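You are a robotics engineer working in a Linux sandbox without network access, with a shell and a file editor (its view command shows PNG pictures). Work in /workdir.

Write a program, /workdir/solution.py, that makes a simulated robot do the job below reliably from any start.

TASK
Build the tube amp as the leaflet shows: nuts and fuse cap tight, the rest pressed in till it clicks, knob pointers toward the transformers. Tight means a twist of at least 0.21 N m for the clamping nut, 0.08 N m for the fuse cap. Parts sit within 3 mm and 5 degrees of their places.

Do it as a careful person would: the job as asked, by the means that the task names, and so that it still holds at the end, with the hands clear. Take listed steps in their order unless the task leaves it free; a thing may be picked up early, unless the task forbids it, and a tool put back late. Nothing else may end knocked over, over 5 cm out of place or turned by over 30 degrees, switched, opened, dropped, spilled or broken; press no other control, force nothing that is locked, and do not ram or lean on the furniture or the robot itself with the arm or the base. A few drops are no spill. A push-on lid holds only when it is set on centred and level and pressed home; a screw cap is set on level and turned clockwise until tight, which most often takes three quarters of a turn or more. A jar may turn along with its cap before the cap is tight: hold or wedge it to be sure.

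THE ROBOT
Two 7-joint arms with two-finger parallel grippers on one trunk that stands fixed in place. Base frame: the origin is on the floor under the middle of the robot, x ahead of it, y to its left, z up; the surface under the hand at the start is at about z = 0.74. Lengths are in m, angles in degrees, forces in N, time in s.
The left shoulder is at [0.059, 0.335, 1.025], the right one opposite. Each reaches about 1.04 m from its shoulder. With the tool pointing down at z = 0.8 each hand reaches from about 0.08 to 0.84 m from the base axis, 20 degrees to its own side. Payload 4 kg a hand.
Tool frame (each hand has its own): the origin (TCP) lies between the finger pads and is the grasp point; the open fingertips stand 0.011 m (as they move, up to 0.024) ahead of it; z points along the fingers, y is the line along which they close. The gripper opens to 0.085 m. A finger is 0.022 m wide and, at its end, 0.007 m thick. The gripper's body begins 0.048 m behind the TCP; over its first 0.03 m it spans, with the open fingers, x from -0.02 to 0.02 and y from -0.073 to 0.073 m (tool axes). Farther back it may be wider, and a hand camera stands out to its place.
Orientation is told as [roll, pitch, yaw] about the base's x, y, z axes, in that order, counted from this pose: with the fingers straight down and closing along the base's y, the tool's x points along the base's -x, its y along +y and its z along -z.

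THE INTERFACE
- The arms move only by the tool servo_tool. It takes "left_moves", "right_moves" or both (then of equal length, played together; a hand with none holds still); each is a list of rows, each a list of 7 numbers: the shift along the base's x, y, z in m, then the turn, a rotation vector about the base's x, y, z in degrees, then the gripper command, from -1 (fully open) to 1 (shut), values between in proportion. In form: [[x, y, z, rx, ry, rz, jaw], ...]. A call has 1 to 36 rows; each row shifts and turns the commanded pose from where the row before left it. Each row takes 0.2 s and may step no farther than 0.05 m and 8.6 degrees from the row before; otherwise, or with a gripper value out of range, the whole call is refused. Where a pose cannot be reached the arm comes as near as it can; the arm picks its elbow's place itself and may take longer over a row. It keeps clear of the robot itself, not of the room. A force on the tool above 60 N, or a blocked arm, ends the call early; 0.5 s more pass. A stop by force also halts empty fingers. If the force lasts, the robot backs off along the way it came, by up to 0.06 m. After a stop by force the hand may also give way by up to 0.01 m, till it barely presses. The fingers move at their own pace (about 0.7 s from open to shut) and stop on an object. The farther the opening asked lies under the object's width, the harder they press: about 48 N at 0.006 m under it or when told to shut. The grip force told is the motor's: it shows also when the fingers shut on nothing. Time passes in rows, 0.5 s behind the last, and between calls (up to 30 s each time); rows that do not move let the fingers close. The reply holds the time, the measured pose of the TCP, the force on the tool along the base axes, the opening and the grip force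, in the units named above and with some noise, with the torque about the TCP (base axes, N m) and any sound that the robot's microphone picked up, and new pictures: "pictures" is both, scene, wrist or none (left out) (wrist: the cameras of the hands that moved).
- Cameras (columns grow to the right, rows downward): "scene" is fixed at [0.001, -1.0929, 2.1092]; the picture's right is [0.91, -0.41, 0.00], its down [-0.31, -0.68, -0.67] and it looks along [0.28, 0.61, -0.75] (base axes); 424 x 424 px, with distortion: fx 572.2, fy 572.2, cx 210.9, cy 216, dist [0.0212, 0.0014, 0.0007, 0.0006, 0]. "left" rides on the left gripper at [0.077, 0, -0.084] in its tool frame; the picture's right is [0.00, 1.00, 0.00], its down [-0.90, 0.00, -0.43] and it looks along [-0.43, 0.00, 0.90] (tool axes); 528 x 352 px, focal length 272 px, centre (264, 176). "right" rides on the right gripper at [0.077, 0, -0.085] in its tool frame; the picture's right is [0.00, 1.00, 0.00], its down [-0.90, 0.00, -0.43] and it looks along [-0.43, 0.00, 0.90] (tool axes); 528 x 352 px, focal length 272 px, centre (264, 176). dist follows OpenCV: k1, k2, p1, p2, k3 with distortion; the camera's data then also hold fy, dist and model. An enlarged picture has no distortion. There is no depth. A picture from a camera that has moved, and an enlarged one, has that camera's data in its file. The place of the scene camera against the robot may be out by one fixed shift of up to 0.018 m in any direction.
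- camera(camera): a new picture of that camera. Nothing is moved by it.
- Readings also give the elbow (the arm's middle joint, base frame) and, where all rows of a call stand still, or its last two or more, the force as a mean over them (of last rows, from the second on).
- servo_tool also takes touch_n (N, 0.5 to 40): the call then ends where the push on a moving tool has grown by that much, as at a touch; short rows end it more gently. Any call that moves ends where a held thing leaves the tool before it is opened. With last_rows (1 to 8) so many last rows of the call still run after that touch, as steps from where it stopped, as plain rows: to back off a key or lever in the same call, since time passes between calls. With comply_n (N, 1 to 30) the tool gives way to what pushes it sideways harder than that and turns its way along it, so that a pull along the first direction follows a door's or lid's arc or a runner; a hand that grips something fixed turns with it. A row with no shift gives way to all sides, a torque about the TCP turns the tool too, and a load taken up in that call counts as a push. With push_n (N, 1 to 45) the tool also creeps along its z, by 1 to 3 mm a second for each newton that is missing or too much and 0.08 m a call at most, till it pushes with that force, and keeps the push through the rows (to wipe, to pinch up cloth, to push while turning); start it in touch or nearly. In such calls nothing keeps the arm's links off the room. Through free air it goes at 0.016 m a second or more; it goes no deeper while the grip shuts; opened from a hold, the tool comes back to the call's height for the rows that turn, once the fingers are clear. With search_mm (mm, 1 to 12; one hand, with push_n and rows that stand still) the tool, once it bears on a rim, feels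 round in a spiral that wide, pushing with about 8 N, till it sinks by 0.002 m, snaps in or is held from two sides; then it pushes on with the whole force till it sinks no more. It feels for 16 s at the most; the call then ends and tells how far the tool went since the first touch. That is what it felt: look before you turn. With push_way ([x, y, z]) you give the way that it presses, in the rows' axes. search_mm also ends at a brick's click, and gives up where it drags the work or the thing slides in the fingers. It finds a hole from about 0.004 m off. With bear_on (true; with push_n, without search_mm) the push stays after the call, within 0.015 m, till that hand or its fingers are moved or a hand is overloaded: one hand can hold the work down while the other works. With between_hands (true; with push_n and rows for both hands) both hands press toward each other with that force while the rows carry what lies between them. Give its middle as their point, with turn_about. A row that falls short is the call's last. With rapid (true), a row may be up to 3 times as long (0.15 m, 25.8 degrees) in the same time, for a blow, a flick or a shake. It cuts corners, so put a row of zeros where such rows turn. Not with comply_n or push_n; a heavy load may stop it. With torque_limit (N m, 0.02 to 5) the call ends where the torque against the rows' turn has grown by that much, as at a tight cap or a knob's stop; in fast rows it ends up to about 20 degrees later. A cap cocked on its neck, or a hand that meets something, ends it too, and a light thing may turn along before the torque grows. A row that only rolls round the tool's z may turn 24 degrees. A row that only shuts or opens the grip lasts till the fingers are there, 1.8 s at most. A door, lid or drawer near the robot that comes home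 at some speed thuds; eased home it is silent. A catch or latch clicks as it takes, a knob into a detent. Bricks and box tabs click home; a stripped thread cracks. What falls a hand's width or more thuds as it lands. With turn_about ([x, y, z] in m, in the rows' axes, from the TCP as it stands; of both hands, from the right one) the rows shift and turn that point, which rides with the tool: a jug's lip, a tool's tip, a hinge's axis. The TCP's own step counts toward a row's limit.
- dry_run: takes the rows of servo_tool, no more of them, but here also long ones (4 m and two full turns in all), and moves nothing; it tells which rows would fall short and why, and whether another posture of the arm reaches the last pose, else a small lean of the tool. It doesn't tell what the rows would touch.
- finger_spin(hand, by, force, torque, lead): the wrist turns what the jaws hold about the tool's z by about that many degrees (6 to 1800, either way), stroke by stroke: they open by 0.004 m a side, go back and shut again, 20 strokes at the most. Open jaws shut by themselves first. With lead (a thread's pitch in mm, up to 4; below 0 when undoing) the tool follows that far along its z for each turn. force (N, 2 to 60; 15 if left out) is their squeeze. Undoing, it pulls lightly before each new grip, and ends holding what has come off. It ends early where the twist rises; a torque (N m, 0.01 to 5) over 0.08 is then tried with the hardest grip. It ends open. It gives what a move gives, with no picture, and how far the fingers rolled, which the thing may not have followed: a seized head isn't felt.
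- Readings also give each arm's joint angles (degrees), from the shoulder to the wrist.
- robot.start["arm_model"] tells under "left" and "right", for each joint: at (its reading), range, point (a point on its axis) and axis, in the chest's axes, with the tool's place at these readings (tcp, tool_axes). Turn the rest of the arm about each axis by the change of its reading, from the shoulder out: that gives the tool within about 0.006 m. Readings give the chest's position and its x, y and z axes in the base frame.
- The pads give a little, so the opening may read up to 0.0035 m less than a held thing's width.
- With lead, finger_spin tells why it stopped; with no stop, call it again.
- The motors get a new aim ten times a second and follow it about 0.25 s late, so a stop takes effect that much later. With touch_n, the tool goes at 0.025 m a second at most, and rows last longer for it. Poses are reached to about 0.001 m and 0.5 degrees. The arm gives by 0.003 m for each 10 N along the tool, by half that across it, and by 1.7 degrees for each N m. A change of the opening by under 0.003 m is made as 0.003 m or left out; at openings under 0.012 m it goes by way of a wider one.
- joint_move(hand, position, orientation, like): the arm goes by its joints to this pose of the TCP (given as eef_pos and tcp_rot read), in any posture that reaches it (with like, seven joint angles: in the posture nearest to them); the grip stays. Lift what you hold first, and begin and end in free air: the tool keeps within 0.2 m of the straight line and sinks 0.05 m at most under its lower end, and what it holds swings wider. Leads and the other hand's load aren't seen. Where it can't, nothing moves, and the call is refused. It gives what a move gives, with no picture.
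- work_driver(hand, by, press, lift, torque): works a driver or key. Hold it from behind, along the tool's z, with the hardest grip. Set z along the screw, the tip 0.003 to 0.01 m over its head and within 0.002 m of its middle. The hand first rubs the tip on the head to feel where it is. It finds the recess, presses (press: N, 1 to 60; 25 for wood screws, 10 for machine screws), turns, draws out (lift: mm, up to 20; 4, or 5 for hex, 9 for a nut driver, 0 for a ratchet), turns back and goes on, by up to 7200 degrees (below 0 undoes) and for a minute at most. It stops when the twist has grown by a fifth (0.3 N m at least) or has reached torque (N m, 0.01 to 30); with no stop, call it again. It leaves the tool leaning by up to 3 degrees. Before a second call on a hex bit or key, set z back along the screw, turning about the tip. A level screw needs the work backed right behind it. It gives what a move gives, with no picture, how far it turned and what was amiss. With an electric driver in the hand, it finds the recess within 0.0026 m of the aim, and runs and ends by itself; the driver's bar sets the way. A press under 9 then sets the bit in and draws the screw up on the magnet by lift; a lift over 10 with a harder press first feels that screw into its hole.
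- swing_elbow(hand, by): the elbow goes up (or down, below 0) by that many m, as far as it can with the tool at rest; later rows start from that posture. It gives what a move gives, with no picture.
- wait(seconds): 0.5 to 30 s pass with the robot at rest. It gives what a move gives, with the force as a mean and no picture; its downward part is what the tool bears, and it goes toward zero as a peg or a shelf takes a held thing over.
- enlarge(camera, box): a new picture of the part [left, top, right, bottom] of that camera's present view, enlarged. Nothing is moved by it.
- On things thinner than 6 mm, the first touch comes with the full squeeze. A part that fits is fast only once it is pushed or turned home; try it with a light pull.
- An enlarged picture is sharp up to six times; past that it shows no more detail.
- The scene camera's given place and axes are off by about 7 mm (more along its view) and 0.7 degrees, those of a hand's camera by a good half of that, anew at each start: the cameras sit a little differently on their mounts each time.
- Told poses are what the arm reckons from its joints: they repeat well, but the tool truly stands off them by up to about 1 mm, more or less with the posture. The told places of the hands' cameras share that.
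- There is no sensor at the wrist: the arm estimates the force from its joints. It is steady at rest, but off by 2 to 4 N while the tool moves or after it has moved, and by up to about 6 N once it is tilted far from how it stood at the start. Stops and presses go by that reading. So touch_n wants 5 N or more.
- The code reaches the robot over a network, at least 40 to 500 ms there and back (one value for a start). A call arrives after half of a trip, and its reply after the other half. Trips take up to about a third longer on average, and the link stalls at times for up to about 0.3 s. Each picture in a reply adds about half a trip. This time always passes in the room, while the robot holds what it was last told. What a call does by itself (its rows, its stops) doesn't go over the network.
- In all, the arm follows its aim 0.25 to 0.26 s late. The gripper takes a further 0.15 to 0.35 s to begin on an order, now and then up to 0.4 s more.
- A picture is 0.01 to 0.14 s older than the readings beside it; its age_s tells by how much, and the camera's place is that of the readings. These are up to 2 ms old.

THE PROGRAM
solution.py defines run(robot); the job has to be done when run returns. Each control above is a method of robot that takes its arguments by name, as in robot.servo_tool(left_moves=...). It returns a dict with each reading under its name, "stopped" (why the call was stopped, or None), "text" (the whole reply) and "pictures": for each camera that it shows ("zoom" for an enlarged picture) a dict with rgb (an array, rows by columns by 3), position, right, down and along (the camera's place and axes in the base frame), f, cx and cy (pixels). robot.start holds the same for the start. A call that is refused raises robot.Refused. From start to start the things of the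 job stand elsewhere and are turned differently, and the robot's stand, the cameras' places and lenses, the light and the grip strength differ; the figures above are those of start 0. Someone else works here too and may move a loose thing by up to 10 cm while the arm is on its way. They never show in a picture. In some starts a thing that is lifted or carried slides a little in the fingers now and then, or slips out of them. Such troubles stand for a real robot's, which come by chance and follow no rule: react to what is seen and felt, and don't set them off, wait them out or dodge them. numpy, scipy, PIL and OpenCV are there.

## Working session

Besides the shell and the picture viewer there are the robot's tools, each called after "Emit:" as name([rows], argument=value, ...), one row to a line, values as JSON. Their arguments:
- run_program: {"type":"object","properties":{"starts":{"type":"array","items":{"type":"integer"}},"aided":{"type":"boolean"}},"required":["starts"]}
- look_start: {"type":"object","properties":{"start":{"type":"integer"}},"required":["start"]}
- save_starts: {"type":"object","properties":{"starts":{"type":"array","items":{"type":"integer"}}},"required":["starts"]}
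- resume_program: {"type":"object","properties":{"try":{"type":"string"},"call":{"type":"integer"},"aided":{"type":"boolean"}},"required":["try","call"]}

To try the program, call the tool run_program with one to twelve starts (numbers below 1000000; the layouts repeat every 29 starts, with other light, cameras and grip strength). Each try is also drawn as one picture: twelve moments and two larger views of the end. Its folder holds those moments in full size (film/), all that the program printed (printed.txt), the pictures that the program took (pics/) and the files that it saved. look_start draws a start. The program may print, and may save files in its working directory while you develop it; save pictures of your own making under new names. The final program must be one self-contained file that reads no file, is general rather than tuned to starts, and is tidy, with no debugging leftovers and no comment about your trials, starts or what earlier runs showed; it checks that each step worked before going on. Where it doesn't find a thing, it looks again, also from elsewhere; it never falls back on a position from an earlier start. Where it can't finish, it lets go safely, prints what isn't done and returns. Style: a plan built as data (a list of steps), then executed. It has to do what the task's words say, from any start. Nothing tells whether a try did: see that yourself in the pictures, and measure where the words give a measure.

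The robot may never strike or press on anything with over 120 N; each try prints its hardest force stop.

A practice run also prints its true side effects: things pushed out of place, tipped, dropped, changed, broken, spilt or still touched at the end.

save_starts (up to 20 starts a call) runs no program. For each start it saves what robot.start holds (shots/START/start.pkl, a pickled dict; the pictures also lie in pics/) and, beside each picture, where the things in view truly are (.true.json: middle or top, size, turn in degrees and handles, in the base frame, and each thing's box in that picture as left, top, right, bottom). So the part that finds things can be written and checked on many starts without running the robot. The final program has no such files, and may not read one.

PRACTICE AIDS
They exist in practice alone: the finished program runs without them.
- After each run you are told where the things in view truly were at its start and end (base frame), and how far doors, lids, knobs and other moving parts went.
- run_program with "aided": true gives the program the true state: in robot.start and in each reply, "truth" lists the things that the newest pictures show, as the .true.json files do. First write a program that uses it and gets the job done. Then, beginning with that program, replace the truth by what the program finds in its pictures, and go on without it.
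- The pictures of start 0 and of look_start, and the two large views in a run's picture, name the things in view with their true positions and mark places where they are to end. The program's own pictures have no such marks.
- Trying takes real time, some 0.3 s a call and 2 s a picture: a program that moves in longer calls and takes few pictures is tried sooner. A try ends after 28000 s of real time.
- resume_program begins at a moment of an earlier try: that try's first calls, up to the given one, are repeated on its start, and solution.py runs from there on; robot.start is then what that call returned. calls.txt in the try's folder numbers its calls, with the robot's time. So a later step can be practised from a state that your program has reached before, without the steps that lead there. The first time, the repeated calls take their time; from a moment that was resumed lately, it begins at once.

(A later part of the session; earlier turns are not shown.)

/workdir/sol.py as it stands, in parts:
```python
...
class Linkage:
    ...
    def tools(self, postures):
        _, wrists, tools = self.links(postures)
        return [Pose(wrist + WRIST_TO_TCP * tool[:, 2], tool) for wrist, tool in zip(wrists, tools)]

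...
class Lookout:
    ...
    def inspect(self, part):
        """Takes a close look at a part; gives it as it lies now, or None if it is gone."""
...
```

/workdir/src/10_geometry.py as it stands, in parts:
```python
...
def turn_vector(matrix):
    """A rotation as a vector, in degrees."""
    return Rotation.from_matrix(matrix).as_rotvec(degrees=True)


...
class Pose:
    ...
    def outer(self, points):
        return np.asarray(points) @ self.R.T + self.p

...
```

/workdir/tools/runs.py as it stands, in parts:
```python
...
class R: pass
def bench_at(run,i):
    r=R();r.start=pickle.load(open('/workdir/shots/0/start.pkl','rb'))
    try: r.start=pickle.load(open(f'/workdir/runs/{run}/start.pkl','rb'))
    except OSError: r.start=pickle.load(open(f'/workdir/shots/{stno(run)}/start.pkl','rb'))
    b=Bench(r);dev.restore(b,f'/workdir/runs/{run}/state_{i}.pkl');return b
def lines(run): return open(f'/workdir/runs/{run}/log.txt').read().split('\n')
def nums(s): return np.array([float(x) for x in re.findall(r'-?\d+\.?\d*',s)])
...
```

View /workdir/runs/015_start25/film.png

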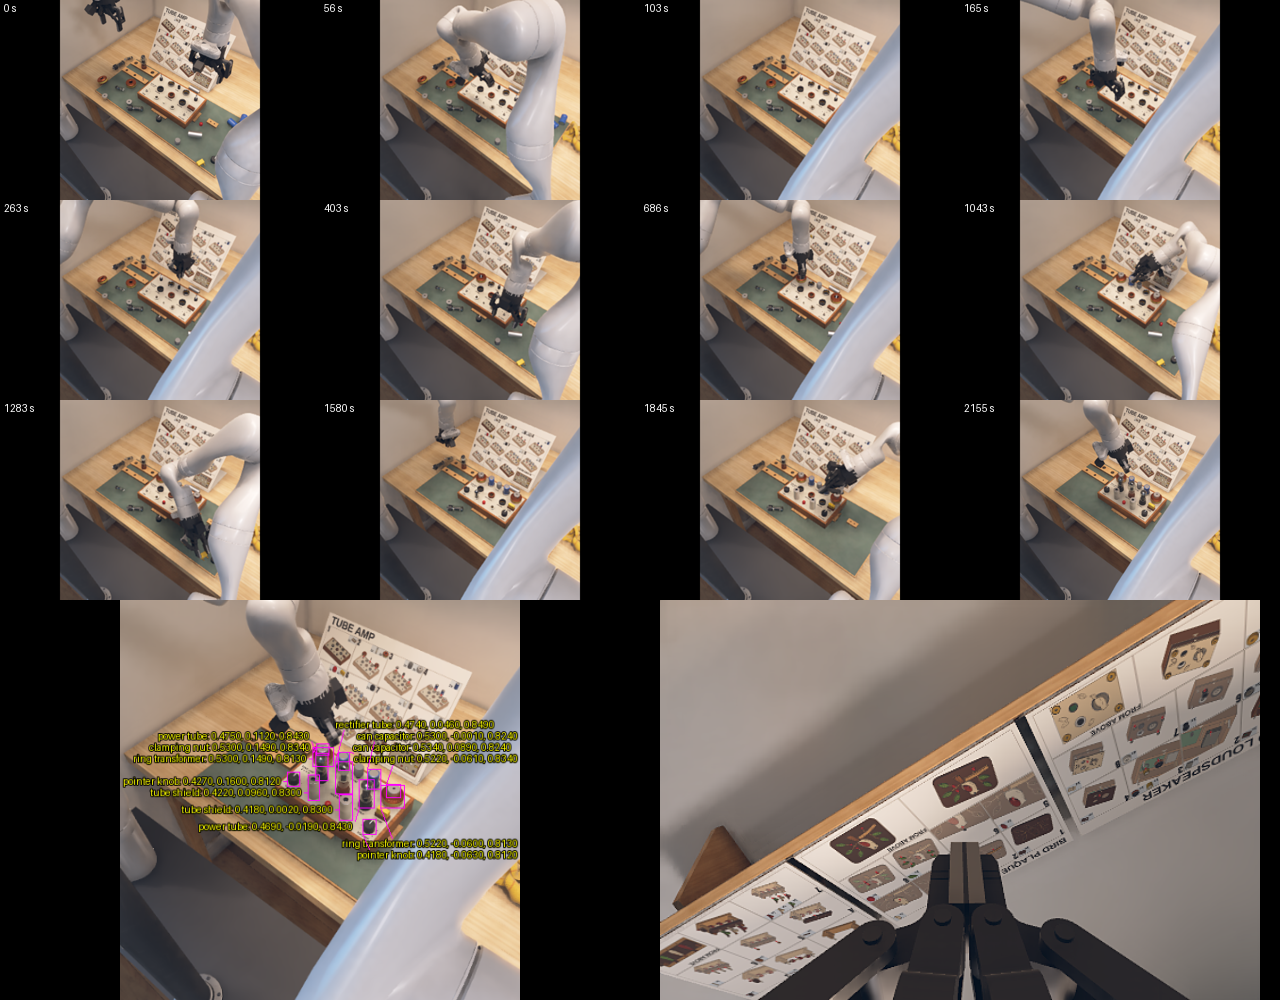

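```bash
cd /workdir && export OMP_NUM_THREADS=1 OPENBLAS_NUM_THREADS=1 && cat > tools/comp.py <<'E'
from runs import *
from scipy.optimize import nnls
def jac(lk,q,off):
    T=lk.tools(q+np.vstack([np.zeros(7),np.eye(7)*.1]))
    return np.array([[*(t.outer(off)-T[0].outer(off)),*np.radians(turn_vector(t.R@T[0].R.T))] for t in T[1:]]).T/np.radians(.1)
D=[]
for run in ['015_start4','015_start5','015_start8','015_start25']:
    b=bench_at(run,0);top=False
    for l in lines(run):
        if l.startswith('=== step'): step=int(l.split()[2])
        m=re.match(r'#\d+ t\d+ (\w+) (\w) .*-> \[(.*?)\]',l)
        if m:
            arm=b.arms[m[2]=='r'];p=nums(m[3])*MM
            if m[1]=='joint': q=nums(re.search(r'q \[(.*?)\]',l)[1]);p0=p
        if l.startswith('  top'): top=True
        if l.startswith('  touch'): top=False
        if l.startswith('  press'):
            v=nums(l);F,h,d,r=v[:3],v[3],v[4:7],v[7:10]
            if not F.any(): d0=d;k=0;continue
            k+=1;qq=q.copy()
            for _ in range(4): qq=qq+np.degrees(np.linalg.pinv(jac(arm.linkage,qq,np.zeros(3)))@np.append(p-p0,[0,0,0])/4)
            D.append(dict(run=run,step=step,top=top,F=F,d=-(d-d0),r=r,J=jac(arm.linkage,qq,np.zeros(3)),k=k,q=qq))
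pickle.dump(D,open('/tmp/D.pkl','wb'))
for name,S in (('top',[x for x in D if x['top']]),('grip',[x for x in D if not x['top']])):
    S=[x for x in S if x['F'][2]>8 and x['step'] not in(1,2)]
    A=np.vstack([x['J'][:3]*(x['J'][:3].T@x['F']) for x in S]);y=np.concatenate([x['d'] for x in S])
    c=nnls(A,y)[0];print(name,len(S),c,(A@c-y).reshape(-1,3).std(0))
    def res(lc): return np.concatenate([np.linalg.solve(x['J'][:3]*np.exp(lc[:7])@x['J'][:3].T+np.eye(3)*np.exp(lc[7]),x['d'])-x['F'] for x in S]+[.3*(lc+.5)])
    o=least_squares(res,np.full(8,-1.),loss='soft_l1',f_scale=2);print('  inv',np.exp(o.x),o.fun[:-8].reshape(-1,3).std(0),'raw',np.array([x['F'] for x in S]).std(0))
for x in [x for x in D if x['top']][:45]: print(x['run'][9:],x['step'],x['k'],x['F'],x['d'],x['r'])
E
python3 tools/comp.py
```

```text
top 286 [0.00e+00 2.16e+00 2.27e+00 5.51e-01 0.00e+00 6.38e+00 4.34e+24] [0.65 0.83 2.27]
  inv [4.02 1.08 1.37 1.2  8.46 1.62 0.61 0.29] [0.76 0.76 0.78] raw [ 1.49  4.49 13.22]
grip 166 [2.05e+00 2.08e+00 1.16e+00 0.00e+00 0.00e+00 2.45e+00 7.14e+24] [1.25 0.75 1.37]
  inv [0.87 0.91 1.   0.92 0.17 0.26 0.61 0.32] [0.87 0.84 0.98] raw [1.23 3.18 5.79]
4 6 1 [-1.9 -2.2  8.6] [-0.   0.1  5.9] [-0.1 -0.2  0.1]
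4 6 2 [-3.7 -4.2 17.2] [ 0.6  0.6 11.9] [-0.1 -0.3  0.1]
4 6 3 [-4.  -4.1 25.1] [ 1.5  1.6 17.8] [ 0.  -0.5  0.1]
4 6 4 [-4.  -4.  27.9] [ 1.2  2.3 19.4] [ 0.3 -0.7  0.1]
4 6 5 [-4.3 -4.7 34.5] [ 1.9  3.  25.3] [ 0.4 -1.  -0. ]
4 6 6 [-4.9 -6.2 42.3] [ 2.7  3.9 31.2] [ 0.4 -1.2 -0. ]
4 6 7 [-4.8 -5.5 47.3] [ 3.6  5.1 34.3] [ 0.6 -1.4 -0.1]
4 7 1 [-2.  -2.   9.6] [-0.   0.2  5.9] [-0.  -0.1  0.1]
4 7 2 [-4.4 -4.3 19.4] [ 0.3  0.6 11.8] [-0.1 -0.2  0.1]
4 7 3 [-5.3 -4.8 29.1] [ 1.   1.4 17.7] [ 0.1 -0.4  0.1]
4 7 4 [-3.9 -5.  38. ] [ 1.9  2.3 23.7] [ 0.1 -0.6  0.1]
4 7 5 [-4.  -4.7 45.4] [ 2.7  3.2 29.2] [ 0.3 -0.7  0.1]
4 7 6 [-3.1 -4.5 48.1] [ 3.4  4.2 30.6] [ 0.3 -0.9  0.1]
4 8 1 [-1.8 -2.8 10.7] [-0.  -0.   5.7] [ 0.1 -0.3  0. ]
4 8 2 [-4.1 -4.3 21.5] [ 0.4  0.8 11.5] [ 0.2 -0.2  0. ]
4 8 3 [-4.7 -4.8 31.6] [ 1.1  1.5 17.5] [ 0.3 -0.4  0.1]
4 8 4 [-5.5 -7.4 42.1] [ 1.9  2.6 23.4] [ 0.4 -0.7  0.1]
4 8 5 [-4.1 -6.8 46.3] [ 2.8  4.  26.7] [ 0.7 -1.   0.1]
4 9 1 [-2.1  2.8 10.2] [-0.1 -0.   5.9] [ 0.  -0.1 -0.1]
4 9 2 [-3.   3.7 19.8] [ 0.3 -0.6 11.9] [-0.1 -0.2 -0.1]
4 9 3 [-2.6  4.4 27.5] [ 0.8 -1.2 17.8] [-0.3 -0.5 -0.1]
4 9 4 [-4.1  6.1 37.1] [ 1.2 -2.1 23.8] [-0.4 -0.7 -0.1]
4 9 5 [-5.7  7.8 46.8] [ 2.1 -3.3 29.7] [-0.6 -0.8 -0.1]
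4 10 1 [-2.  -2.8  8.9] [-0.  -0.   5.9] [0.2 0.1 0.1]
4 10 2 [-2.6 -3.6 16.8] [ 0.4  0.5 11.9] [0.5 0.  0.1]
4 10 3 [-4.6 -6.5 25.7] [ 0.9  1.2 17.8] [ 0.6 -0.1  0.2]
4 10 4 [-4.  -6.6 33.3] [ 1.8  2.4 23.8] [ 1.  -0.3  0.2]
4 10 5 [-4.6 -7.3 41.4] [ 2.6  3.6 29.7] [ 1.2 -0.4  0.2]
4 10 6 [-4.4 -7.9 45.3] [ 3.5  5.1 33.4] [ 1.4 -0.5  0.2]
4 10 7 [-2.9 -4.7 46.9] [ 4.3  6.5 34.9] [ 1.8 -0.6  0.2]
4 11 1 [-2.4 -2.4 12. ] [0.1 0.1 5.8] [ 0.  -0.1  0.1]
4 11 2 [-3.6 -4.3 23.9] [ 0.6  0.5 11.5] [ 0.  -0.3  0.1]
4 11 3 [-6.  -5.9 34.8] [ 1.2  1.1 16.7] [ 0.1 -0.3  0.2]
4 11 4 [-5.5 -7.  46.2] [ 2.2  2.3 22.6] [ 0.2 -0.6  0.2]
4 12 1 [-2.8  1.9 12.2] [-0.  -0.1  5.7] [-0.   0.1  0.2]
4 12 2 [-6.4  4.6 25.7] [ 0.5 -0.5 11.5] [-0.1 -0.3  0.1]
4 12 3 [-5.9  3.8 34.9] [ 1.5 -1.1 17.5] [-0.3 -0.7  0.1]
4 12 4 [-6.3  5.4 46.3] [ 2.6 -1.8 23.4] [-0.4 -1.1  0.1]
4 13 1 [-1.4  1.6 10.5] [-0.  -0.1  5.7] [ 0.1 -0.1 -0.2]
4 13 2 [-3.6  4.2 22. ] [ 0.3 -0.4 11.5] [-0.  -0.2 -0.2]
4 13 3 [-5.2  5.2 32.8] [ 0.9 -1.3 17.5] [-0.1 -0.4 -0.2]
4 13 4 [-4.8  5.3 42.9] [ 1.8 -2.3 23.5] [-0.4 -0.8 -0.2]
4 13 5 [-4.9  4.8 46.4] [ 2.8 -3.3 26.3] [-0.6 -0.9 -0.3]
4 14 1 [-1.3 -1.7  9. ] [0.4 0.9 5.7] [ 0.  -0.1  0. ]
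4 14 2 [-1.8 -3.4 17.8] [ 0.6  1.2 11.4] [ 0.1 -0.2  0. ]
```

```bash
cd /workdir && grep -h -A1 "finge" runs/015_start8/log.txt runs/015_start5/log.txt | cut -c1-330 | head -40; cat runs/015_start5/printed.txt | head -20; grep -h "^  touch\|=== step" runs/015_start{4,5,8,25}/log.txt | awk '/===/{printf "\n%s %s:", $3,$5; next}{gsub(/[\[\]]/," "); printf " %s", $4}' | sort -n -s -k1,1 | awk '{k=$1" "$2; $1="";$2=""; a[k]=a[k]" |"$0} END{for(k in a) print k,a[k]}' | sort -n
```

```text
fuse cap: the fingers did not close on the fuse cap
#293 t423 joint r   -> [ 381.5 -246.1  900.9] w36.8 F [-0.  2. -2.] q [ 15  15   1 120   0  45 -44]  
--
#319 t523 finge r  {'by': 1440, 'force': 25, 'torque': 0.11199999999999999, 'lead': 1} -> [547.7  35.6 838.2] w37.2 F [ 1.  2. -1.]  ['fingers rolled: 713.0', 'strokes: 7', 'stopped: the twist at the wrist rose to the torque asked for']
  screw [-0.6  0.1  1. ] the twist at the wrist rose to the torque asked for
--
#377 t671 finge l  {'by': 1440, 'force': 25, 'torque': 0.294, 'lead': 1} -> [531.7 139.7 855.2] w44.4 F [-2.  0.  1.]  ['fingers rolled: 800.0', 'strokes: 5']
  screw [ 0.1 -0.2  2.1] None
#378 t732 finge l  {'by': 1440, 'force': 25, 'torque': 0.294, 'lead': 1} -> [532.6 139.  852.8] w44.4 F [-2. -0.  0.]  ['fingers rolled: 720.0', 'strokes: 5']
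  screw [ 1.  -0.9 -0.3] None
#379 t799 finge l  {'by': 1440, 'force': 25, 'torque': 0.294, 'lead': 1} -> [531.5 139.7 850.4] w44.0 F [0. 0. 1.]  ['fingers rolled: 630.0', 'strokes: 6', 'stopped: the twist at the wrist rose to the torque asked for']
  screw [-0.1 -0.2 -2.7] the twist at the wrist rose to the torque asked for
--
#411 t905 finge l  {'by': 1440, 'force': 25, 'torque': 0.294, 'lead': 1} -> [546.1 -70.2 855.2] w44.0 F [-0. -0.  1.]  ['fingers rolled: 790.0', 'strokes: 5']
  screw [ 0.4 -0.4  2.2] None
#412 t966 finge l  {'by': 1440, 'force': 25, 'torque': 0.294, 'lead': 1} -> [546.4 -70.  853.1] w44.0 F [-1. -1.  1.]  ['fingers rolled: 720.0', 'strokes: 5']
  screw [ 0.7 -0.2  0.1] None
#413 t1033 finge l  {'by': 1440, 'force': 25, 'torque': 0.294, 'lead': 1} -> [545.9 -70.6 850.3] w44.0 F [-1.  1.  1.]  ['fingers rolled: 656.0', 'strokes: 6', 'stopped: the twist at the wrist rose to the torque asked for']
  screw [ 0.2 -0.8 -2.7] the twist at the wrist rose to the torque asked for
--
fuse cap: the fingers did not close on the fuse cap
#288 t499 joint r   -> [ 343.7 -202.5  896.8] w36.7 F [-0. -0. -1.] q [ 18  23 -25 116  26  60  30]  
--
#311 t605 finge r  {'by': 1440, 'force': 25, 'torque': 0.11199999999999999, 'lead': 1} -> [594.4  13.4 839.7] w37.7 F [-0.  1. -0.]  ['fingers rolled: 696.0', 'strokes: 6', 'stopped: the twist at the wrist rose to the torque asked for']
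  screw [0.2 1.  2.2] the twist at the wrist rose to the torque asked for
--
#346 t726 finge l  {'by': 1440, 'force': 25, 'torque': 0.294, 'lead': 1} -> [593.4 118.6 856.1] w44.9 F [-0. -1.  1.]  ['fingers rolled: 760.0', 'strokes: 5']
  screw [0.2 0.  3.5] None
#347 t787 finge l  {'by': 1440, 'force': 25, 'torque': 0.294, 'lead': 1} -> [593.2 119.3 854.8] w44.9 F [ 0. -2.  1.]  ['fingers rolled: 720.0', 'strokes: 5']
  screw [-0.   0.7  2.2] None
#348 t856 finge l  {'by': 1440, 'force': 25, 'torque': 0.294, 'lead': 1} -> [592.9 118.4 852.8] w45.2 F [-1.  0. -0.]  ['fingers rolled: 681.0', 'strokes: 6', 'stopped: the twist at the wrist rose to the torque asked for']
  screw [-0.3 -0.2  0.2] the twist at the wrist rose to the torque asked for
--
#380 t970 finge l  {'by': 1440, 'force': 25, 'torque': 0.294, 'lead': 1} -> [575.3 -90.4 856.3] w43.9 F [-2. -2.  2.]  ['fingers rolled: 780.0', 'strokes: 5']
  screw [0.1 0.4 3.7] None
#381 t1031 finge l  {'by': 1440, 'force': 25, 'torque': 0.294, 'lead': 1} -> [575.2 -90.6 854. ] w43.9 F [ 0. -2. -0.]  ['fingers rolled: 720.0', 'strokes: 5']
  screw [-0.   0.2  1.4] None
#382 t1100 finge l  {'by': 1440, 'force': 25, 'torque': 0.294, 'lead': 1} -> [574.9 -91.2 853.3] w43.9 F [-2. -2.  0.]  ['fingers rolled: 656.0', 'strokes: 6', 'stopped: the twist at the wrist rose to the torque asked for']
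  screw [-0.3 -0.4  0.7] the twist at the wrist rose to the torque asked for
   | 
0 call:  |  -2. |  -1.8 |  -1.8 |  -2.2
1 transformer:  |  -0.8 |  38.5 |  -0.4 |  0.2
2 transformer:  |  -0.4 |  -0.1 |  -0.2 |  -0.3
3 cap:  |  4.2 |  3.8 |  3.7 |  3.4
4 nut:  |  4.9 |  5.7 |  5. |  4.6
5 nut:  |  5. |  5. |  5. |  4.
6 capacitor:  |  8. |  6.8 |  8.4 |  5.4
7 capacitor:  |  5.1 |  5.8 |  6.9 |  5.9
8 jewel:  |  1.6 |  1.1 |  1. |  0.9
9 link:  |  10. |  1.5 |  10.9 |  13.5
10 knob:  |  9.1 |  0.8 |  8.6 |  1.2
11 knob:  |  1. |  1.2 |  1.4 |  1.1
12 tube:  |  1.6 |  1.7 |  1.1 |  3.4
13 tube:  |  1.9 |  3.6 |  2.3 |  1.5
14 shield:  |  1.3 |  -0.5 |  1.9 |  8.
15 shield:  |  -1. |  -1.1 |  -0.8 |  1.3
16 tube:  |  1.7 |  1.2 |  1.2 |  7.7
17 tube:  |  1.8 |  2.2 |  0.4 |  2.1
18 tube:  |  2.8 1.4 |  2.6 2.2 |  1.9 |  1.9
```

```bash
cd /workdir && awk '/=== step 1 /,/=== step 2 /' runs/015_start5/log.txt | cut -c1-230 | head -40; grep -h "REFUSED" runs/015_*/log.txt | cut -c1-250 | head -3
```

```text
=== step 1 ring transformer call 195 t 313 cpu 11 pic76
#196 t317 joint l   -> [553.1 367.6 884.6] w13.9 F [-1. -2.  0.] q [-21  54 -26  62   9  90 149]  
#197 t318 wait l  {'seconds': 0.5} -> [553.2 367.2 884.4] w13.9 F [-1. -2.  0.]  
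#199 t322 joint l   -> [467.1 317.6 896.7] w13.9 F [-2.  0.  0.] q [-12  20 -28 121  40  35 105]  
#200 t324 wait l  {'seconds': 0.5} -> [467.3 317.7 896.5] w13.9 F [-2.  0.  0.]  
  inspect pic77 ring transformer [-65.7 312.  -35.4] tilt 0 az 46 sup 0.65 sure -0.1 n2
  move left lean 0 cost 1.7 seat open 66 goal [ 50. 105.  13.] up 1
#202 t333 joint l   -> [495.6 334.3 854.6] w13.9 F [-1. -1.  3.] q [-14  32 -19 104  14  46 -54]  
#203 t335 servo l n1 [0. 0. 0.] j-0.54  -> [495.6 334.4 854.7] w66.0 F [-1. -1.  3.]  
#205 t337 servo l n5 [  0.1  -0.  -54.8] j-0.54  -> [495.4 334.1 798.8] w66.0 F [-0. -1.  2.]  
#206 t339 servo l n5 [ -0.  -0. -25.] j-0.54 {'touch_n': 10} -> [496.2 334.3 774.6] w66.0 F [-2. -1. -1.]  
#207 t342 servo l n1 [0. 0. 0.] j1.00  -> [495.5 334.2 774.1] w52.4 F [ 0. -1. -0.]  
#208 t343 wait l  {'seconds': 0.5} -> [495.6 334.4 774.4] w52.4 F [ 0. -1.  0.]  
#209 t346 servo l n3 [ 0.  0. 20.] j1.00  -> [498.2 333.9 801.4] w29.9 F [ 1. -1. -0.]  ['stopped in row 3 (left hand): the held thing left the tool; the commanded pose is now the measured one']
#210 t348 servo l n3 [-2.4  0.6 43. ] j1.00  -> [495.2 334.6 842.3] w0.0 F [-1. -0.  0.]  
#211 t351 joint l   -> [589.5 151.5 954.1] w0.0 F [-1. -1.  1.] q [ 11  39 -14  69  10  73 -79]  
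#212 t352 joint l   -> [593.3 118.3 879.8] w0.0 F [-0.  1.  0.] q [ 15  45 -13  72  10  64 -83]  
#213 t354 servo l n5 [ 0.   0.  -5.4] j1.00  -> [593.4 118.3 875. ] w0.0 F [0. 1. 1.]  
  load 0.15 0.16 [ 0.8  0.1 -0.5] [-0.   1.6  0. ] [0.4  0.89] 1.02
  chassis 0.63 [-0.22  0.52  0.01]
#216 t357 servo l n7 [ -0.4   0.6 -12. ] j1.00  -> [592.7 118.6 863. ] w0.0 F [-2. -0.  0.]  
#217 t358 servo l n18 [  0.2   0.5 -42.6] j1.00 {'touch_n': 8} -> [592.5 118.6 861.6] w0.0 F [-2. -0.  1.]  ['stopped in row 4 (left hand): the force on the tool changed by as much as was asked']
  touch [-0.4 -0.5 38.5] [0.6 0.4 0.4] False
#218 t376 servo l n5 [0. 0. 0.] j1.00 {'push_n': 10, 'search_mm': 4, 'push_way': [0, 0, -1]} -> [590.7 118.3 861.6] w0.0 F [ 3. -0.  8.]  ['the left tool went since the first touch: [-0.002, -0.0001, 0.0]']
  search [-2.2 -0.8 38.5] [4.8 0.1 7.5] False
#219 t377 servo l n5 [1.2 0.  4.2] j1.00  -> [589.6 119.3 861.7] w0.0 F [-2. -1.  3.]  
#220 t379 servo l n3 [0. 0. 0.] j1.00  -> [589.6 119.3 861.7] w0.0 F [-2. -1.  3.]  
  press [0. 0. 0.] 42.6 [0. 0. 0.] [-0.1 -0.   0.2] False
#221 t381 servo l n6 [ 0.  0. -6.] j1.00  -> [589.6 119.3 861.7] w0.0 F [-5.  0. 12.]  
  press [-3.1  1.1  9.2] 42.6 [ 0.  0. -6.] [-0.2 -0.2  0.2] False
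#222 t383 servo l n6 [-0.6  0.2 -6. ] j1.00  -> [589.5 119.4 861.7] w0.0 F [-6.  1. 21.]  
  press [-3.9  2.  17.7] 42.6 [ -0.5   0.1 -12. ] [-0.4 -0.6 -0.2] False
#223 t384 servo l n5 [-0.8  0.4 -4.1] j1.00  -> [589.4 119.4 861.7] w0.0 F [-7.  2. 26.]  
  press [-5.   2.5 23.4] 42.6 [ -1.2   0.5 -16.1] [-0.5 -0.9 -0.2] False
#224 t386 servo l n6 [ 1.2 -0.5 16.1] j1.00  -> [589.2 119.8 861.7] w0.0 F [ 0. -2.  3.]  
#225 t388 servo l n1 [0. 0. 0.] j-0.45  -> [588.6 120.8 859. ] w61.9 F [ 0. -1.  1.]  
#226 t389 wait l  {'seconds': 0.5} -> [588.6 120.8 859.2] w61.9 F [ 0. -1.  1.]  
#227 t392 servo l n7 [-0. -0. 60.] j-0.45  -> [588.3 120.7 920. ] w61.9 F [-1. -1.  0.]  
#228 t393 joint l   -> [588.3 111.  959.2] w61.9 F [-1.  0.  1.] q [ 16  40 -12  65   8  75 -88]  
#229 t394 wait l  {'seconds': 0.5} -> [588.2 110.8 959.1] w61.9 F [-1.  1.  1.]  
#549 joint_move REFUSED it found no way there; nothing moved {'hand': 'right', 'position': array([ 0.44, -0.07,  0.9 ]), 'orientation': array([  0.  ,  45.  , 177.73]), 'like': array([  19.97,   36.13,  -54.25,  129.09,   94.18,   67.86, -141.16])}
#696 joint_move REFUSED it found no way there; nothing moved {'hand': 'left', 'position': array([0.43, 0.11, 0.9 ]), 'orientation': array([-0.  , 60.  , 57.73]), 'like': array([-16.41,  51.77, -25.76,  92.31, -32.66,  74.18, 135.61])}
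#576 joint_move REFUSED it found no way there; nothing moved {'hand': 'left', 'position': array([ 0.34, -0.19,  0.91]), 'orientation': array([-24.98,  24.76,  52.53]), 'like': array([ 21.98,  38.72, -49.56, 106.29,  53.59,  19.06,  18.74])}
```

```bash
cd /workdir && cat > /tmp/a.py <<'E'
import re,glob,collections
S=collections.defaultdict(list);L=collections.defaultdict(list);T=collections.Counter();V=collections.defaultdict(list);C=collections.defaultdict(list)
for f in glob.glob('runs/015_*/log.txt'):
    t=0;k='prep'
    for l in open(f):
        if l.startswith('=== step'): k=' '.join(l.split(' call')[0].split()[3:])
        m=re.match(r'  inspect.* tilt (\d+) .*sup (\S+) sure (\S+) n(\d)',l)
        if m: S[k].append(f"{m[1]}:{m[2][1:]}:{m[3]}"+('' if m[4]=='2' else '/'+m[4]))
        if l.startswith('  load'): L[k].append(l.split()[1][1:]+'/'+l.split()[2][1:])
        if l.startswith('  chassis'): C[k].append(l.split()[1][1:])
        if l.startswith('  spin') or l.startswith('  seen') and 'knob' in k: print(l.strip(),end=' | ' if 'spin' in l else '\n')
        m=re.match(r'#\d+ t(\d+) (\w+)',l)
        if m: T[m[2]+('P' if k=='prep' else '')]+=(int(m[1])-t)/4;t=int(m[1])
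for k in S: print(k,' '.join(S[k]),'\n    load',' '.join(L[k]),'\n    ch',' '.join(C[k]))
print(T)
E
python3 /tmp/a.py
```

```text
spin 0.75 [-0.   0.  -0.1] | seen [ 0.1 -0.1 -0.3] 0.0 -1.4 0.72 False
spin 0.81 [ 0.   0.  -1.5] | spin 0.8 [ 0.   0.  -0.5] | seen [ 0.   0.3 -0.4] 0.0 0.6 0.69 False
spin 0.81 [-0.  -0.  -0.1] | seen [-0.2  0.5 -0.3] 0.0 1.1 0.75 False
spin 0.79 [-0.  -0.   0.1] | seen [ 0.3  0.1 -0.2] 0.0 0.9 0.75 False
spin 0.77 [-0.  -0.   0.3] | seen [ 0.2 -0.1 -0.5] 0.0 1.6 0.72 False
spin 0.7 [-0.   0.  -0.2] | seen [ 0.2  0.3 -0.4] 0.0 0.6 0.71 False
spin 0.75 [-0.   0.   0.6] | seen [-0.  -0.1 -0.5] 0.0 1.9 0.66 False
spin 0.85 [-0. -0.  0.] | seen [ 0.2 -0.  -0.4] 0.0 0.3 0.68 False
fuse 0:.58:9.0 0:.62:9.4 0:.63:10.1 0:.47:9.6 
    load .51/.53 .48/.52 .47/.49 .43/.5 
    ch .62 .64 .64 .51
ring transformer 19:.58:-0.2 0:.64:0.3 20:.55:0.0 0:.70:0.1 0:.65:-0.1 0:.67:0.2 21:.62:-0.1 0:.51:-0.1 
    load .53/.53 .61/.61 .59/.6 .59/.6 .15/.16 .6/.6 .51/.53 .5/.5 
    ch .58 .58 .63 .59 .63 .62 .54 .57
fuse cap 0:.58:10.5 0:.57:9.7 0:.67:9.4 0:.60:9.6 0:.56:9.7 0:.51:10.7 
    load .57/.59 .57/.57 .56/.57 .52/.53 
    ch .59 .63 .66 .59
clamping nut 38:.53:8.5 0:.54:9.6 0:.51:7.9 0:.59:8.5 0:.58:8.9 0:.60:9.0 0:.64:9.1 0:.61:8.5 0:.50:8.9 0:.49:8.6 
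    load .66/.66 .6/.61 .58/.59 .65/.66 .6/.62 .54/.55 .61/.62 .61/.62 .59/.59 
    ch .63 .58 .58 .62 .66 .63 .59 .58
can capacitor 90:.59:8.8 90:.51:9.5 90:.65:9.7 90:.62:8.4 90:.52:9.1 89:.58:9.8 90:.61:9.4 90:.53:10.1 
    load .75/.75 .64/.65 .68/.73 .34/.76 .67/.67 .67/.68 .26/.71 .67/.68 
    ch .76 .65 .62 .79 .67 .59 .61 .6
lamp jewel 0:.73:9.0 0:.77:9.6 0:.71:8.6 0:.66:8.8 
    load .66/.66 .66/.7 .69/.75 .62/.63 
    ch .65 .69 .55 .62
bridging link 68:.52:8.8/3 89:.62:8.7 90:.48:9.2 90:.51:8.4 94:.57:9.2 91:.52:6.7 
    load .5/.55 .53/.55 .35/.63 .56/.56 .45/.47 .48/.51 
    ch .61 .72 .63 .58
pointer knob 0:.67:9.6 90:.72:6.3 0:.69:10.6 0:.72:9.1 0:.73:9.8 0:.70:10.3 0:.69:10.3 0:.68:10.1 34:.67:6.0 
    load .58/.58 .63/.64 .55/.55 .68/.68 .64/.64 .61/.61 .57/.57 .59/.59 .56/.57 
    ch .57 .55 .72 .59 .65 .5 .67 .56
small tube 89:.43:7.4 92:.44:9.2 92:.52:10.7 90:.51:9.5 0:.48:6.8 91:.51:9.6 89:.53:10.8 91:.45:9.8 93:.40:9.4 
    load .52/.54 .57/.59 .51/.56 .42/.49 .5/.52 .59/.59 .58/.58 .22/.52 .47/.48 
    ch .61 .57 .67 .72 .65 .68 .57 .62
tube shield 90:.57:8.1/3 90:.54:9.3 90:.54:5.4 90:.52:5.5/3 90:.56:6.6 91:.49:2.0/3 89:.51:6.6/3 90:.54:3.9 
    load .6/.6 .44/.57 .66/.69 .64/.64 .48/.58 .45/.56 .51/.66 .39/.56 
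    ch .58 .69 .69 .61 .51 .7 .61 .72
power tube 90:.54:9.5 91:.52:10.9 90:.55:10.7 90:.53:10.4 91:.55:9.4 91:.55:10.8 91:.51:10.7 0:.55:8.3 0:.51:10.4 0:.51:7.6 
    load .57/.57 .57/.58 .61/.62 .66/.66 .5/.51 .68/.72 .69/.68 .51/.51 .49/.5 .48/.48 
    ch .68 .66 .64 .74 .73 .6 .6 .57
rectifier tube 0:.46:9.4 0:.46:7.0 87:.53:11.6 0:.41:6.0 86:.41:10.1 0:.38:5.9 
    load .53/.53 .52/.52 .37/.4 .55/.55 .36/.36 .47/.48 
    ch .6 .65 .68 .65 .57 .53
Counter({'servo': 844.75, 'joint': 654.25, 'finge': 443.75, 'jointP': 186.75, 'wait': 154.5, 'waitP': 45.75})
```

```bash
cd /workdir && grep -l "pop" runs/015_*/log.txt; grep -h -B32 -A10 "heard: .*pop" runs/015_*/log.txt | sed "s/, 'stops so far[^]]*//; s/\['stops so far[^]]*\]//; s/the force on the tool changed by as much as was asked/TOUCH/" | cut -c1-170 | head -70
```

```text
runs/015_start4/log.txt
runs/015_start5/log.txt
#867 t1852 joint r   -> [396.2  86.1 991.7] w26.8 F [ 0. -2. -1.] q [ 43  21 -24 101  41  44 115]  
#868 t1854 joint r   -> [388.   98.3 912.2] w26.8 F [-1. -0.  1.] q [ 46  28 -22 109  58  32  97]  
#869 t1855 servo r n5 [ 0.  0. -4.] j1.00  -> [388.2  98.6 908.8] w26.8 F [-1. -2. -0.]  
  load 0.51 0.66 [-1.  -0.  -0.6] [ 0.1  2.3 -0.1] [0.36 0.27] 0.47
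  chassis 0.61 [0.71 0.46 0.03]
#872 t1858 servo r n7 [ -0.3   0.1 -13.3] j1.00  -> [387.6  98.5 895.4] w26.8 F [-1. -2.  1.]  
#873 t1863 servo r n24 [  0.1   0.4 -60. ] j1.00 {'touch_n': 8} -> [387.6  99.3 839.4] w26.8 F [-1. -2.  0.]  
  touch [-0.1  0.4  1.3] [ 0.5 -0.6 -0.8] False
#874 t1864 servo r n3 [0. 0. 0.] j1.00  -> [387.6  99.3 839.6] w26.8 F [ 0. -2.  1.]  
  press [0. 0. 0.] 5.5 [ 0.   0.  -0.2] [ 0.1 -0.1 -0. ] False
#875 t1866 servo r n6 [ 0.  0. -6.] j1.00  -> [387.6  99.5 839.3] w26.8 F [-2. -5. 11.]  
  press [-2.7 -3.2 10.4] 5.2 [ 0.  -0.2 -5.9] [ 0.3 -0.4 -0. ] False
#876 t1868 servo r n6 [-0.5 -0.6 -6. ] j1.00  -> [387.4  99.4 839.1] w26.8 F [-3. -7. 21.]  
  press [-3.4 -5.2 20.2] 5.0 [ -0.3  -0.7 -11.7] [ 0.4 -0.8 -0.1] False
#877 t1869 servo r n4 [-0.7 -1.  -2.7] j1.00  -> [387.3  99.3 839. ] w26.8 F [-2. -6. 25.]  
  press [-2.7 -4.3 24.4] 4.9 [ -0.9  -1.7 -14.3] [ 0.8 -1.1 -0.1] False
#878 t1871 servo r n5 [ 0.9  1.7 14.3] j1.00  -> [387.6  99.6 839.5] w26.8 F [-2. -2.  3.]  
#879 t1872 servo r n1 [0. 0. 0.] j0.16  -> [387.4  99.5 839. ] w35.6 F [-1. -2. -0.]  
#880 t1873 wait r  {'seconds': 0.5} -> [387.5  99.6 839.1] w35.6 F [-1. -2. -0.]  
#881 t1875 servo r n7 [-28.5 -14.7  50.7] j0.16  -> [358.6  84.9 889. ] w35.6 F [ 0. -2. -0.]  
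#882 t1876 servo r n1 [0. 0. 0.] j1.00  -> [358.4  84.8 889. ] w0.0 F [ 0. -2. -0.]  
#883 t1878 joint r   -> [392.5  81.6 977.2] w0.0 F [-1. -1. -0.] q [ 45  22 -25 104  50  45 100]  
#884 t1881 joint r   -> [398.1 104.5 924.3] w0.0 F [ 0. -1.  0.] q [ 43  40 -17  74  12  68 119]  
#885 t1883 servo r n5 [  0.   0. -25.] j1.00  -> [397.8 104.3 898.8] w0.0 F [-0. -2.  2.]  
#886 t1885 servo r n9 [  0.1  -0.2 -18. ] j1.00 {'touch_n': 7} -> [398.5 104.6 884.5] w0.0 F [-1. -2.  6.]  
  top [0.6 0.5 0.4] [-1.4 -1.5  5.8]
#887 t1886 servo r n3 [0.4 0.6 3.4] j1.00  -> [398.5 104.6 884.7] w0.0 F [-1. -1.  2.]  
  press [0. 0. 0.] 4.6 [ 0.   0.  -0.2] [-0.2  0.   0. ] False
#888 t1888 servo r n6 [ 0.  0. -6.] j1.00  -> [398.9 105.5 884.4] w0.0 F [-2. -3. 11.]  
  press [-1.3 -1.7  9. ] 4.3 [-0.4 -0.9 -5.9] [ 0.  -0.1  0. ] False
#889 t1890 servo r n6 [-0.3 -0.3 -6. ] j1.00  -> [398.8 105.5 884.1] w0.0 F [-3. -4. 20.]  
  press [-1.8 -3.4 17.8] 4.0 [ -0.6  -1.2 -11.6] [ 0.1 -0.2  0. ] False
#890 t1892 servo r n6 [-0.4 -0.7 -6. ] j1.00  -> [398.9 107.3 883.6] w0.0 F [-3. -3. 26.]  ['heard: pop']
  press [-2.  -1.9 23.8] 3.5 [ -1.   -3.7 -17.1] [ 0.5 -0.4  0.1] False
#891 t1894 servo r n6 [-0.4 -0.4 -6. ] j1.00  -> [398.2 104.8 882.9] w0.0 F [-6. -9. 36.]  ['heard: snap, snap']
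  press [-4.9 -7.8 34.1] 2.8 [ -0.7  -1.6 -22.4] [ 0.3 -0.4  0.1] False
#892 t1896 servo r n6 [-1.  -1.6 -6. ] j1.00  -> [398.1 104.7 882.8] w0.0 F [-6. -9. 44.]  
  press [-5.2 -8.2 41.8] 2.7 [ -1.6  -3.1 -28.3] [ 0.5 -0.6  0.1] False
#893 t1897 servo r n5 [-1.  -1.6 -3.4] j1.00  -> [398.  104.6 882.8] w0.0 F [-5. -8. 49.]  
  press [-3.8 -7.  47.2] 2.7 [ -2.5  -4.6 -31.7] [ 0.9 -0.8  0.1] False
#894 t1900 servo r n9 [ 2.5  4.6 31.7] j1.00  -> [398.2 104.6 883.2] w0.0 F [ 0. -1.  2.]  
#895 t1901 servo r n3 [-0.1 -0.5 41.3] j1.00  -> [398.1 104.9 923.6] w0.0 F [ 0. -2. -1.]  
#896 t1902 joint r   -> [407.1 104.  976.2] w0.0 F [-0. -1. -2.] q [ 42  38 -18  67  11  77 121]  
--
#915 t1931 servo r n3 [ 0.  0. 20.] j1.00  -> [ 405.3 -160.1  799.2] w26.8 F [ 0. -2.  0.]  
#916 t1932 servo r n3 [ 0.  0. 50.] j1.00  -> [ 406.1 -159.7  849.4] w26.8 F [-0. -1. -0.]  
#917 t1942 joint r   -> [401.  -27.9 986.2] w26.8 F [-0. -1.  1.] q [ -6  24 -26 110 -46  52  86]  
#918 t1944 joint r   -> [395.7  -3.8 917.9] w26.8 F [-0. -1.  3.] q [  2  32 -20 113 -53  45 125]  
#919 t1946 servo r n5 [  0.   0. -10.] j1.00  -> [395.7  -3.8 909.2] w26.8 F [-0. -1.  4.]  
  load 0.39 0.56 [-2.4 -0.   0.8] [-0. -1. -0.] [0.41 0.5 ] 0.23
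  chassis 0.72 [0.77 0.29 0.01]
#922 t1948 servo r n6 [ 0.5  1.3 -9.8] j1.00  -> [396.3  -2.5 899.3] w26.8 F [-0. -2.  4.]  
#923 t1954 servo r n24 [ -0.3   0.2 -60. ] j1.00 {'touch_n': 8} -> [396.2  -2.  840.8] w26.8 F [-1. -2.  9.]  
  touch [ 0.2  0.3 -1. ] [-1.1 -0.1  5.6] False
#924 t1955 servo r n3 [0.4 0.2 2. ] j1.00  -> [396.2  -1.9 840.9] w26.8 F [-1. -2.  5.]  
  press [0. 0. 0.] 3.1 [ 0.  -0.1 -0.1] [-0.1  0.1  0. ] False
#925 t1957 servo r n6 [ 0.  0. -6.] j1.00  -> [396.1  -1.9 840.7] w26.8 F [-2. -4. 16.]  
  press [-0.9 -2.  10.6] 2.9 [ 0.1 -0.1 -5.9] [ 0.1 -0.   0.1] False
#926 t1958 servo r n6 [-0.2 -0.4 -6. ] j1.00  -> [396.1  -2.  840.3] w26.8 F [-2. -6. 29.]  
  press [-1.6 -4.3 24.3] 2.5 [ -0.1  -0.4 -11.5] [ 0.7 -0.1  0.2] False
#927 t1960 servo r n5 [ 0.1  0.4 11.5] j1.00  -> [396.1  -1.8 840.9] w26.8 F [-0. -2.  5.]  
#928 t1961 servo r n1 [0. 0. 0.] j0.16  -> [396.1  -2.2 839.6] w35.6 F [-0. -1.  2.]  
#929 t1962 wait r  {'seconds': 0.5} -> [396.1  -2.1 839.7] w35.6 F [-0. -1.  2.]  
#930 t1964 servo r n6 [  9.1 -42.2  41.7] j0.16  -> [405.  -45.  880.8] w35.6 F [ 0. -0.  2.]  
#931 t1966 servo r n1 [0. 0. 0.] j1.00  -> [404.8 -44.8 880.5] w0.0 F [ 0. -0.  2.]  
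#932 t1967 joint r   -> [383.8 -29.5 962. ] w0.0 F [ 2. -1.  1.] q [ -1  28 -22 106 -39  57 122]  
#933 t1970 joint r   -> [393.5  10.3 924.3] w0.0 F [-1. -2. -0.] q [ 32  31 -20  91  11  60 125]  
#934 t1972 servo r n5 [  0.   0. -25.] j1.00  -> [393.4   9.9 898.7] w0.0 F [ 1. -1.  0.]  
#935 t1974 servo r n9 [ -0.1   0.2 -18. ] j1.00 {'touch_n': 7} -> [393.8  10.5 884.2] w0.0 F [-0. -3.  6.]  
  top [0.5 0.4 0.2] [-0.5 -2.7  5.5]
```

```bash
cd /workdir && for r in 4 5; do grep -h -B3 -A3 "heard: .*pop\|=== step 1[45]" runs/015_start$r/log.txt | grep "heard\|===\|press" | sed "s/, 'stops so far[^]]*//; s/\['stops so far[^]]*\]//" | cut -c1-170; done; grep -h -o "heard: [a-z, ]*" runs/015_*/log.txt | sort | uniq -c; grep -h -o "stopped[^']*" runs/015_*/log.txt | sed 's/[0-9]\+//g;s/left hand\|right hand//' | sort | uniq -c;  grep -h -A4 "search_mm" runs/015_start{8,25}/log.txt | cut -c1-250 | head -40
```

```text
=== step 14 tube shield call 844 t 1812 cpu 29 pic175
  press [-1.3 -1.7  9. ] 4.3 [-0.4 -0.9 -5.9] [ 0.  -0.1  0. ] False
  press [-1.8 -3.4 17.8] 4.0 [ -0.6  -1.2 -11.6] [ 0.1 -0.2  0. ] False
#890 t1892 servo r n6 [-0.4 -0.7 -6. ] j1.00  -> [398.9 107.3 883.6] w0.0 F [-3. -3. 26.]  ['heard: pop']
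  press [-2.  -1.9 23.8] 3.5 [ -1.   -3.7 -17.1] [ 0.5 -0.4  0.1] False
#891 t1894 servo r n6 [-0.4 -0.4 -6. ] j1.00  -> [398.2 104.8 882.9] w0.0 F [-6. -9. 36.]  ['heard: snap, snap']
  press [-4.9 -7.8 34.1] 2.8 [ -0.7  -1.6 -22.4] [ 0.3 -0.4  0.1] False
=== step 15 tube shield call 901 t 1909 cpu 31 pic183
  press [-2.2 -1.4 10.5] 4.2 [-0.4 -0.2 -6. ] [ 0.4 -0.1 -0.1] False
  press [-3.1 -3.1 21. ] 3.8 [ -0.5  -0.9 -11.6] [ 0.5 -0.2 -0.1] False
#939 t1981 servo r n6 [-0.6 -0.6 -6. ] j1.00  -> [394.4  12.8 883.5] w0.0 F [-3. -4. 30.]  ['heard: pop']
  press [-3.6 -2.6 30.1] 3.5 [ -1.7  -3.2 -17.3] [ 0.5 -0.3 -0.1] False
#940 t1983 servo r n6 [-0.7 -0.5 -6. ] j1.00  -> [393.3  10.7 883. ] w0.0 F [-7. -6. 42.]  ['heard: snap, snap']
  press [-6.9 -4.1 41.5] 3.0 [ -1.3  -1.6 -22.8] [ 0.5 -0.5 -0.1] False
=== step 14 tube shield call 830 t 1910 cpu 28 pic174
=== step 15 tube shield call 881 t 2007 cpu 29 pic181
#1142 t2488 servo l n3 [ 0.  0. 20.] j1.00  -> [534.2  18.9 891.3] w37.7 F [-0. -2.  1.]  ['heard: pop']
      3 heard: pop
     51 heard: snap
      2 heard: snap, snap
      2 stopped (): the held thing left the tool; the commanded pose is now the measured one
      7 stopped in row  (): it sank and bears again, or is held from two sides; the commanded pose is now the measured one
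     80 stopped in row  (): the force on the tool changed by as much as was asked
      1 stopped in row  (): the force on the tool passed its limit at  N (the readings are from after the stop); the commanded pose is now the measured one
      1 stopped in row  (): the held thing left the tool; the commanded pose is now the measured one
      2 stopped: stopped (): the held thing left the tool; the commanded pose is now the measured one
     12 stopped: the twist at the wrist rose to the torque asked for
#447 t1099 servo r n5 [0. 0. 0.] j1.00 {'push_n': 10, 'search_mm': 4, 'push_way': [0, 0, -1]} -> [542.2  66.9 843.5] w27.2 F [-2.  2.  1.]  ['the right tool went since the first touch: [0.0, -0.0021, -0.003]', 'stopped in row 5 (right hand): it sank 
  search [ 0.  -1.7  5.4] [-1.3  0.3  0.2] False
#448 t1100 servo r n3 [0. 0. 0.] j1.00  -> [542.2  67.6 843.9] w27.2 F [-1.  4.  1.]  
  press [0. 0. 0.] 9.8 [ 0.  -0.7 -0.4] [ 0.5 -0.   0.6] False
#449 t1102 servo r n6 [ 0.  0. -6.] j1.00  -> [542.3  67.5 843.8] w27.2 F [-3.  1. 11.]  
--
#721 t1507 servo r n5 [0. 0. 0.] j1.00 {'push_n': 10, 'search_mm': 4, 'push_way': [0, 0, -1]} -> [474.1 -85.7 838.1] w30.0 F [-0. -0.  2.]  ['the right tool went since the first touch: [-0.0004, -0.0004, -0.0087]', 'stopped in row 5 (right hand): it 
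  search [-0.7 -0.4  2. ] [-0.9 -0.8  1.4] False
#722 t1508 servo r n3 [0. 0. 0.] j1.00  -> [474.2 -85.6 838.2] w30.0 F [-0.  0.  0.]  
  press [0. 0. 0.] 6.1 [-0.1 -0.1 -0.1] [0.1 0.1 0. ] False
#723 t1510 servo r n6 [ 0.  0. -6.] j1.00  -> [474.4 -85.4 837.8] w30.0 F [-3. -2. 12.]  
--
#770 t1589 servo r n5 [0. 0. 0.] j1.00 {'push_n': 10, 'search_mm': 4, 'push_way': [0, 0, -1]} -> [426.4 139.1 830.5] w27.6 F [-0.  2.  0.]  ['the right tool went since the first touch: [-0.0004, -0.001, 0.0002]', 'stopped in row 5 (right hand): it sa
  search [-0.5 -0.8  1.2] [-0.4  0.8  0.9] False
#771 t1590 servo r n3 [0. 0. 0.] j1.00  -> [426.7 139.4 830.6] w27.6 F [ 2.  3. -2.]  
  press [0. 0. 0.] 5.3 [-0.3 -0.3 -0.1] [0.1 0.1 0.1] False
#772 t1592 servo r n6 [ 0.  0. -6.] j1.00  -> [426.9 139.5 830.2] w27.6 F [0. 1. 8.]  
--
#559 t1305 servo r n5 [0. 0. 0.] j1.00 {'push_n': 10, 'search_mm': 4, 'push_way': [0, 0, -1]} -> [441.6 -68.9 838. ] w30.0 F [-0. -0.  4.]  ['the right tool went since the first touch: [-0.0012, -0.0007, -0.0093]', 'stopped in row 5 (right hand): it 
  search [-1.6 -1.1  4.1] [-1.3 -1.   2.3] False
#560 t1306 servo r n3 [0. 0. 0.] j1.00  -> [442.  -68.7 838.7] w30.0 F [ 0. -1.  2.]  
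  press [0. 0. 0.] 8.8 [-0.4 -0.2 -0.7] [ 0.3 -0.  -0. ] False
#561 t1308 servo r n6 [ 0.  0. -6.] j1.00  -> [442.2 -68.2 838.2] w30.0 F [-2. -2. 13.]  
--
#941 t1936 servo r n5 [0. 0. 0.] j1.00 {'push_n': 10, 'search_mm': 4, 'push_way': [0, 0, -1]} -> [479.9  93.5 852.4] w28.5 F [-7. 11.  9.]  ['the right tool went since the first touch: [0.0011, -0.0019, -0.0009]']
  search [ 1.2 -2.4  0.7] [-7.8  8.5  7.6] False
#942 t1937 servo r n5 [-2.   2.1  4.2] j1.00  -> [479.6  93.5 852.7] w28.5 F [-5. 11.  3.]  
#943 t1939 servo r n5 [-1.5  2.2  0.7] j1.00  -> [479.7  93.8 852.7] w28.5 F [-5.  8.  3.]  
#944 t1940 servo r n5 [-1.5  1.4  0.7] j1.00  -> [479.5  93.9 852.8] w28.5 F [-3.  8.  1.]  
```

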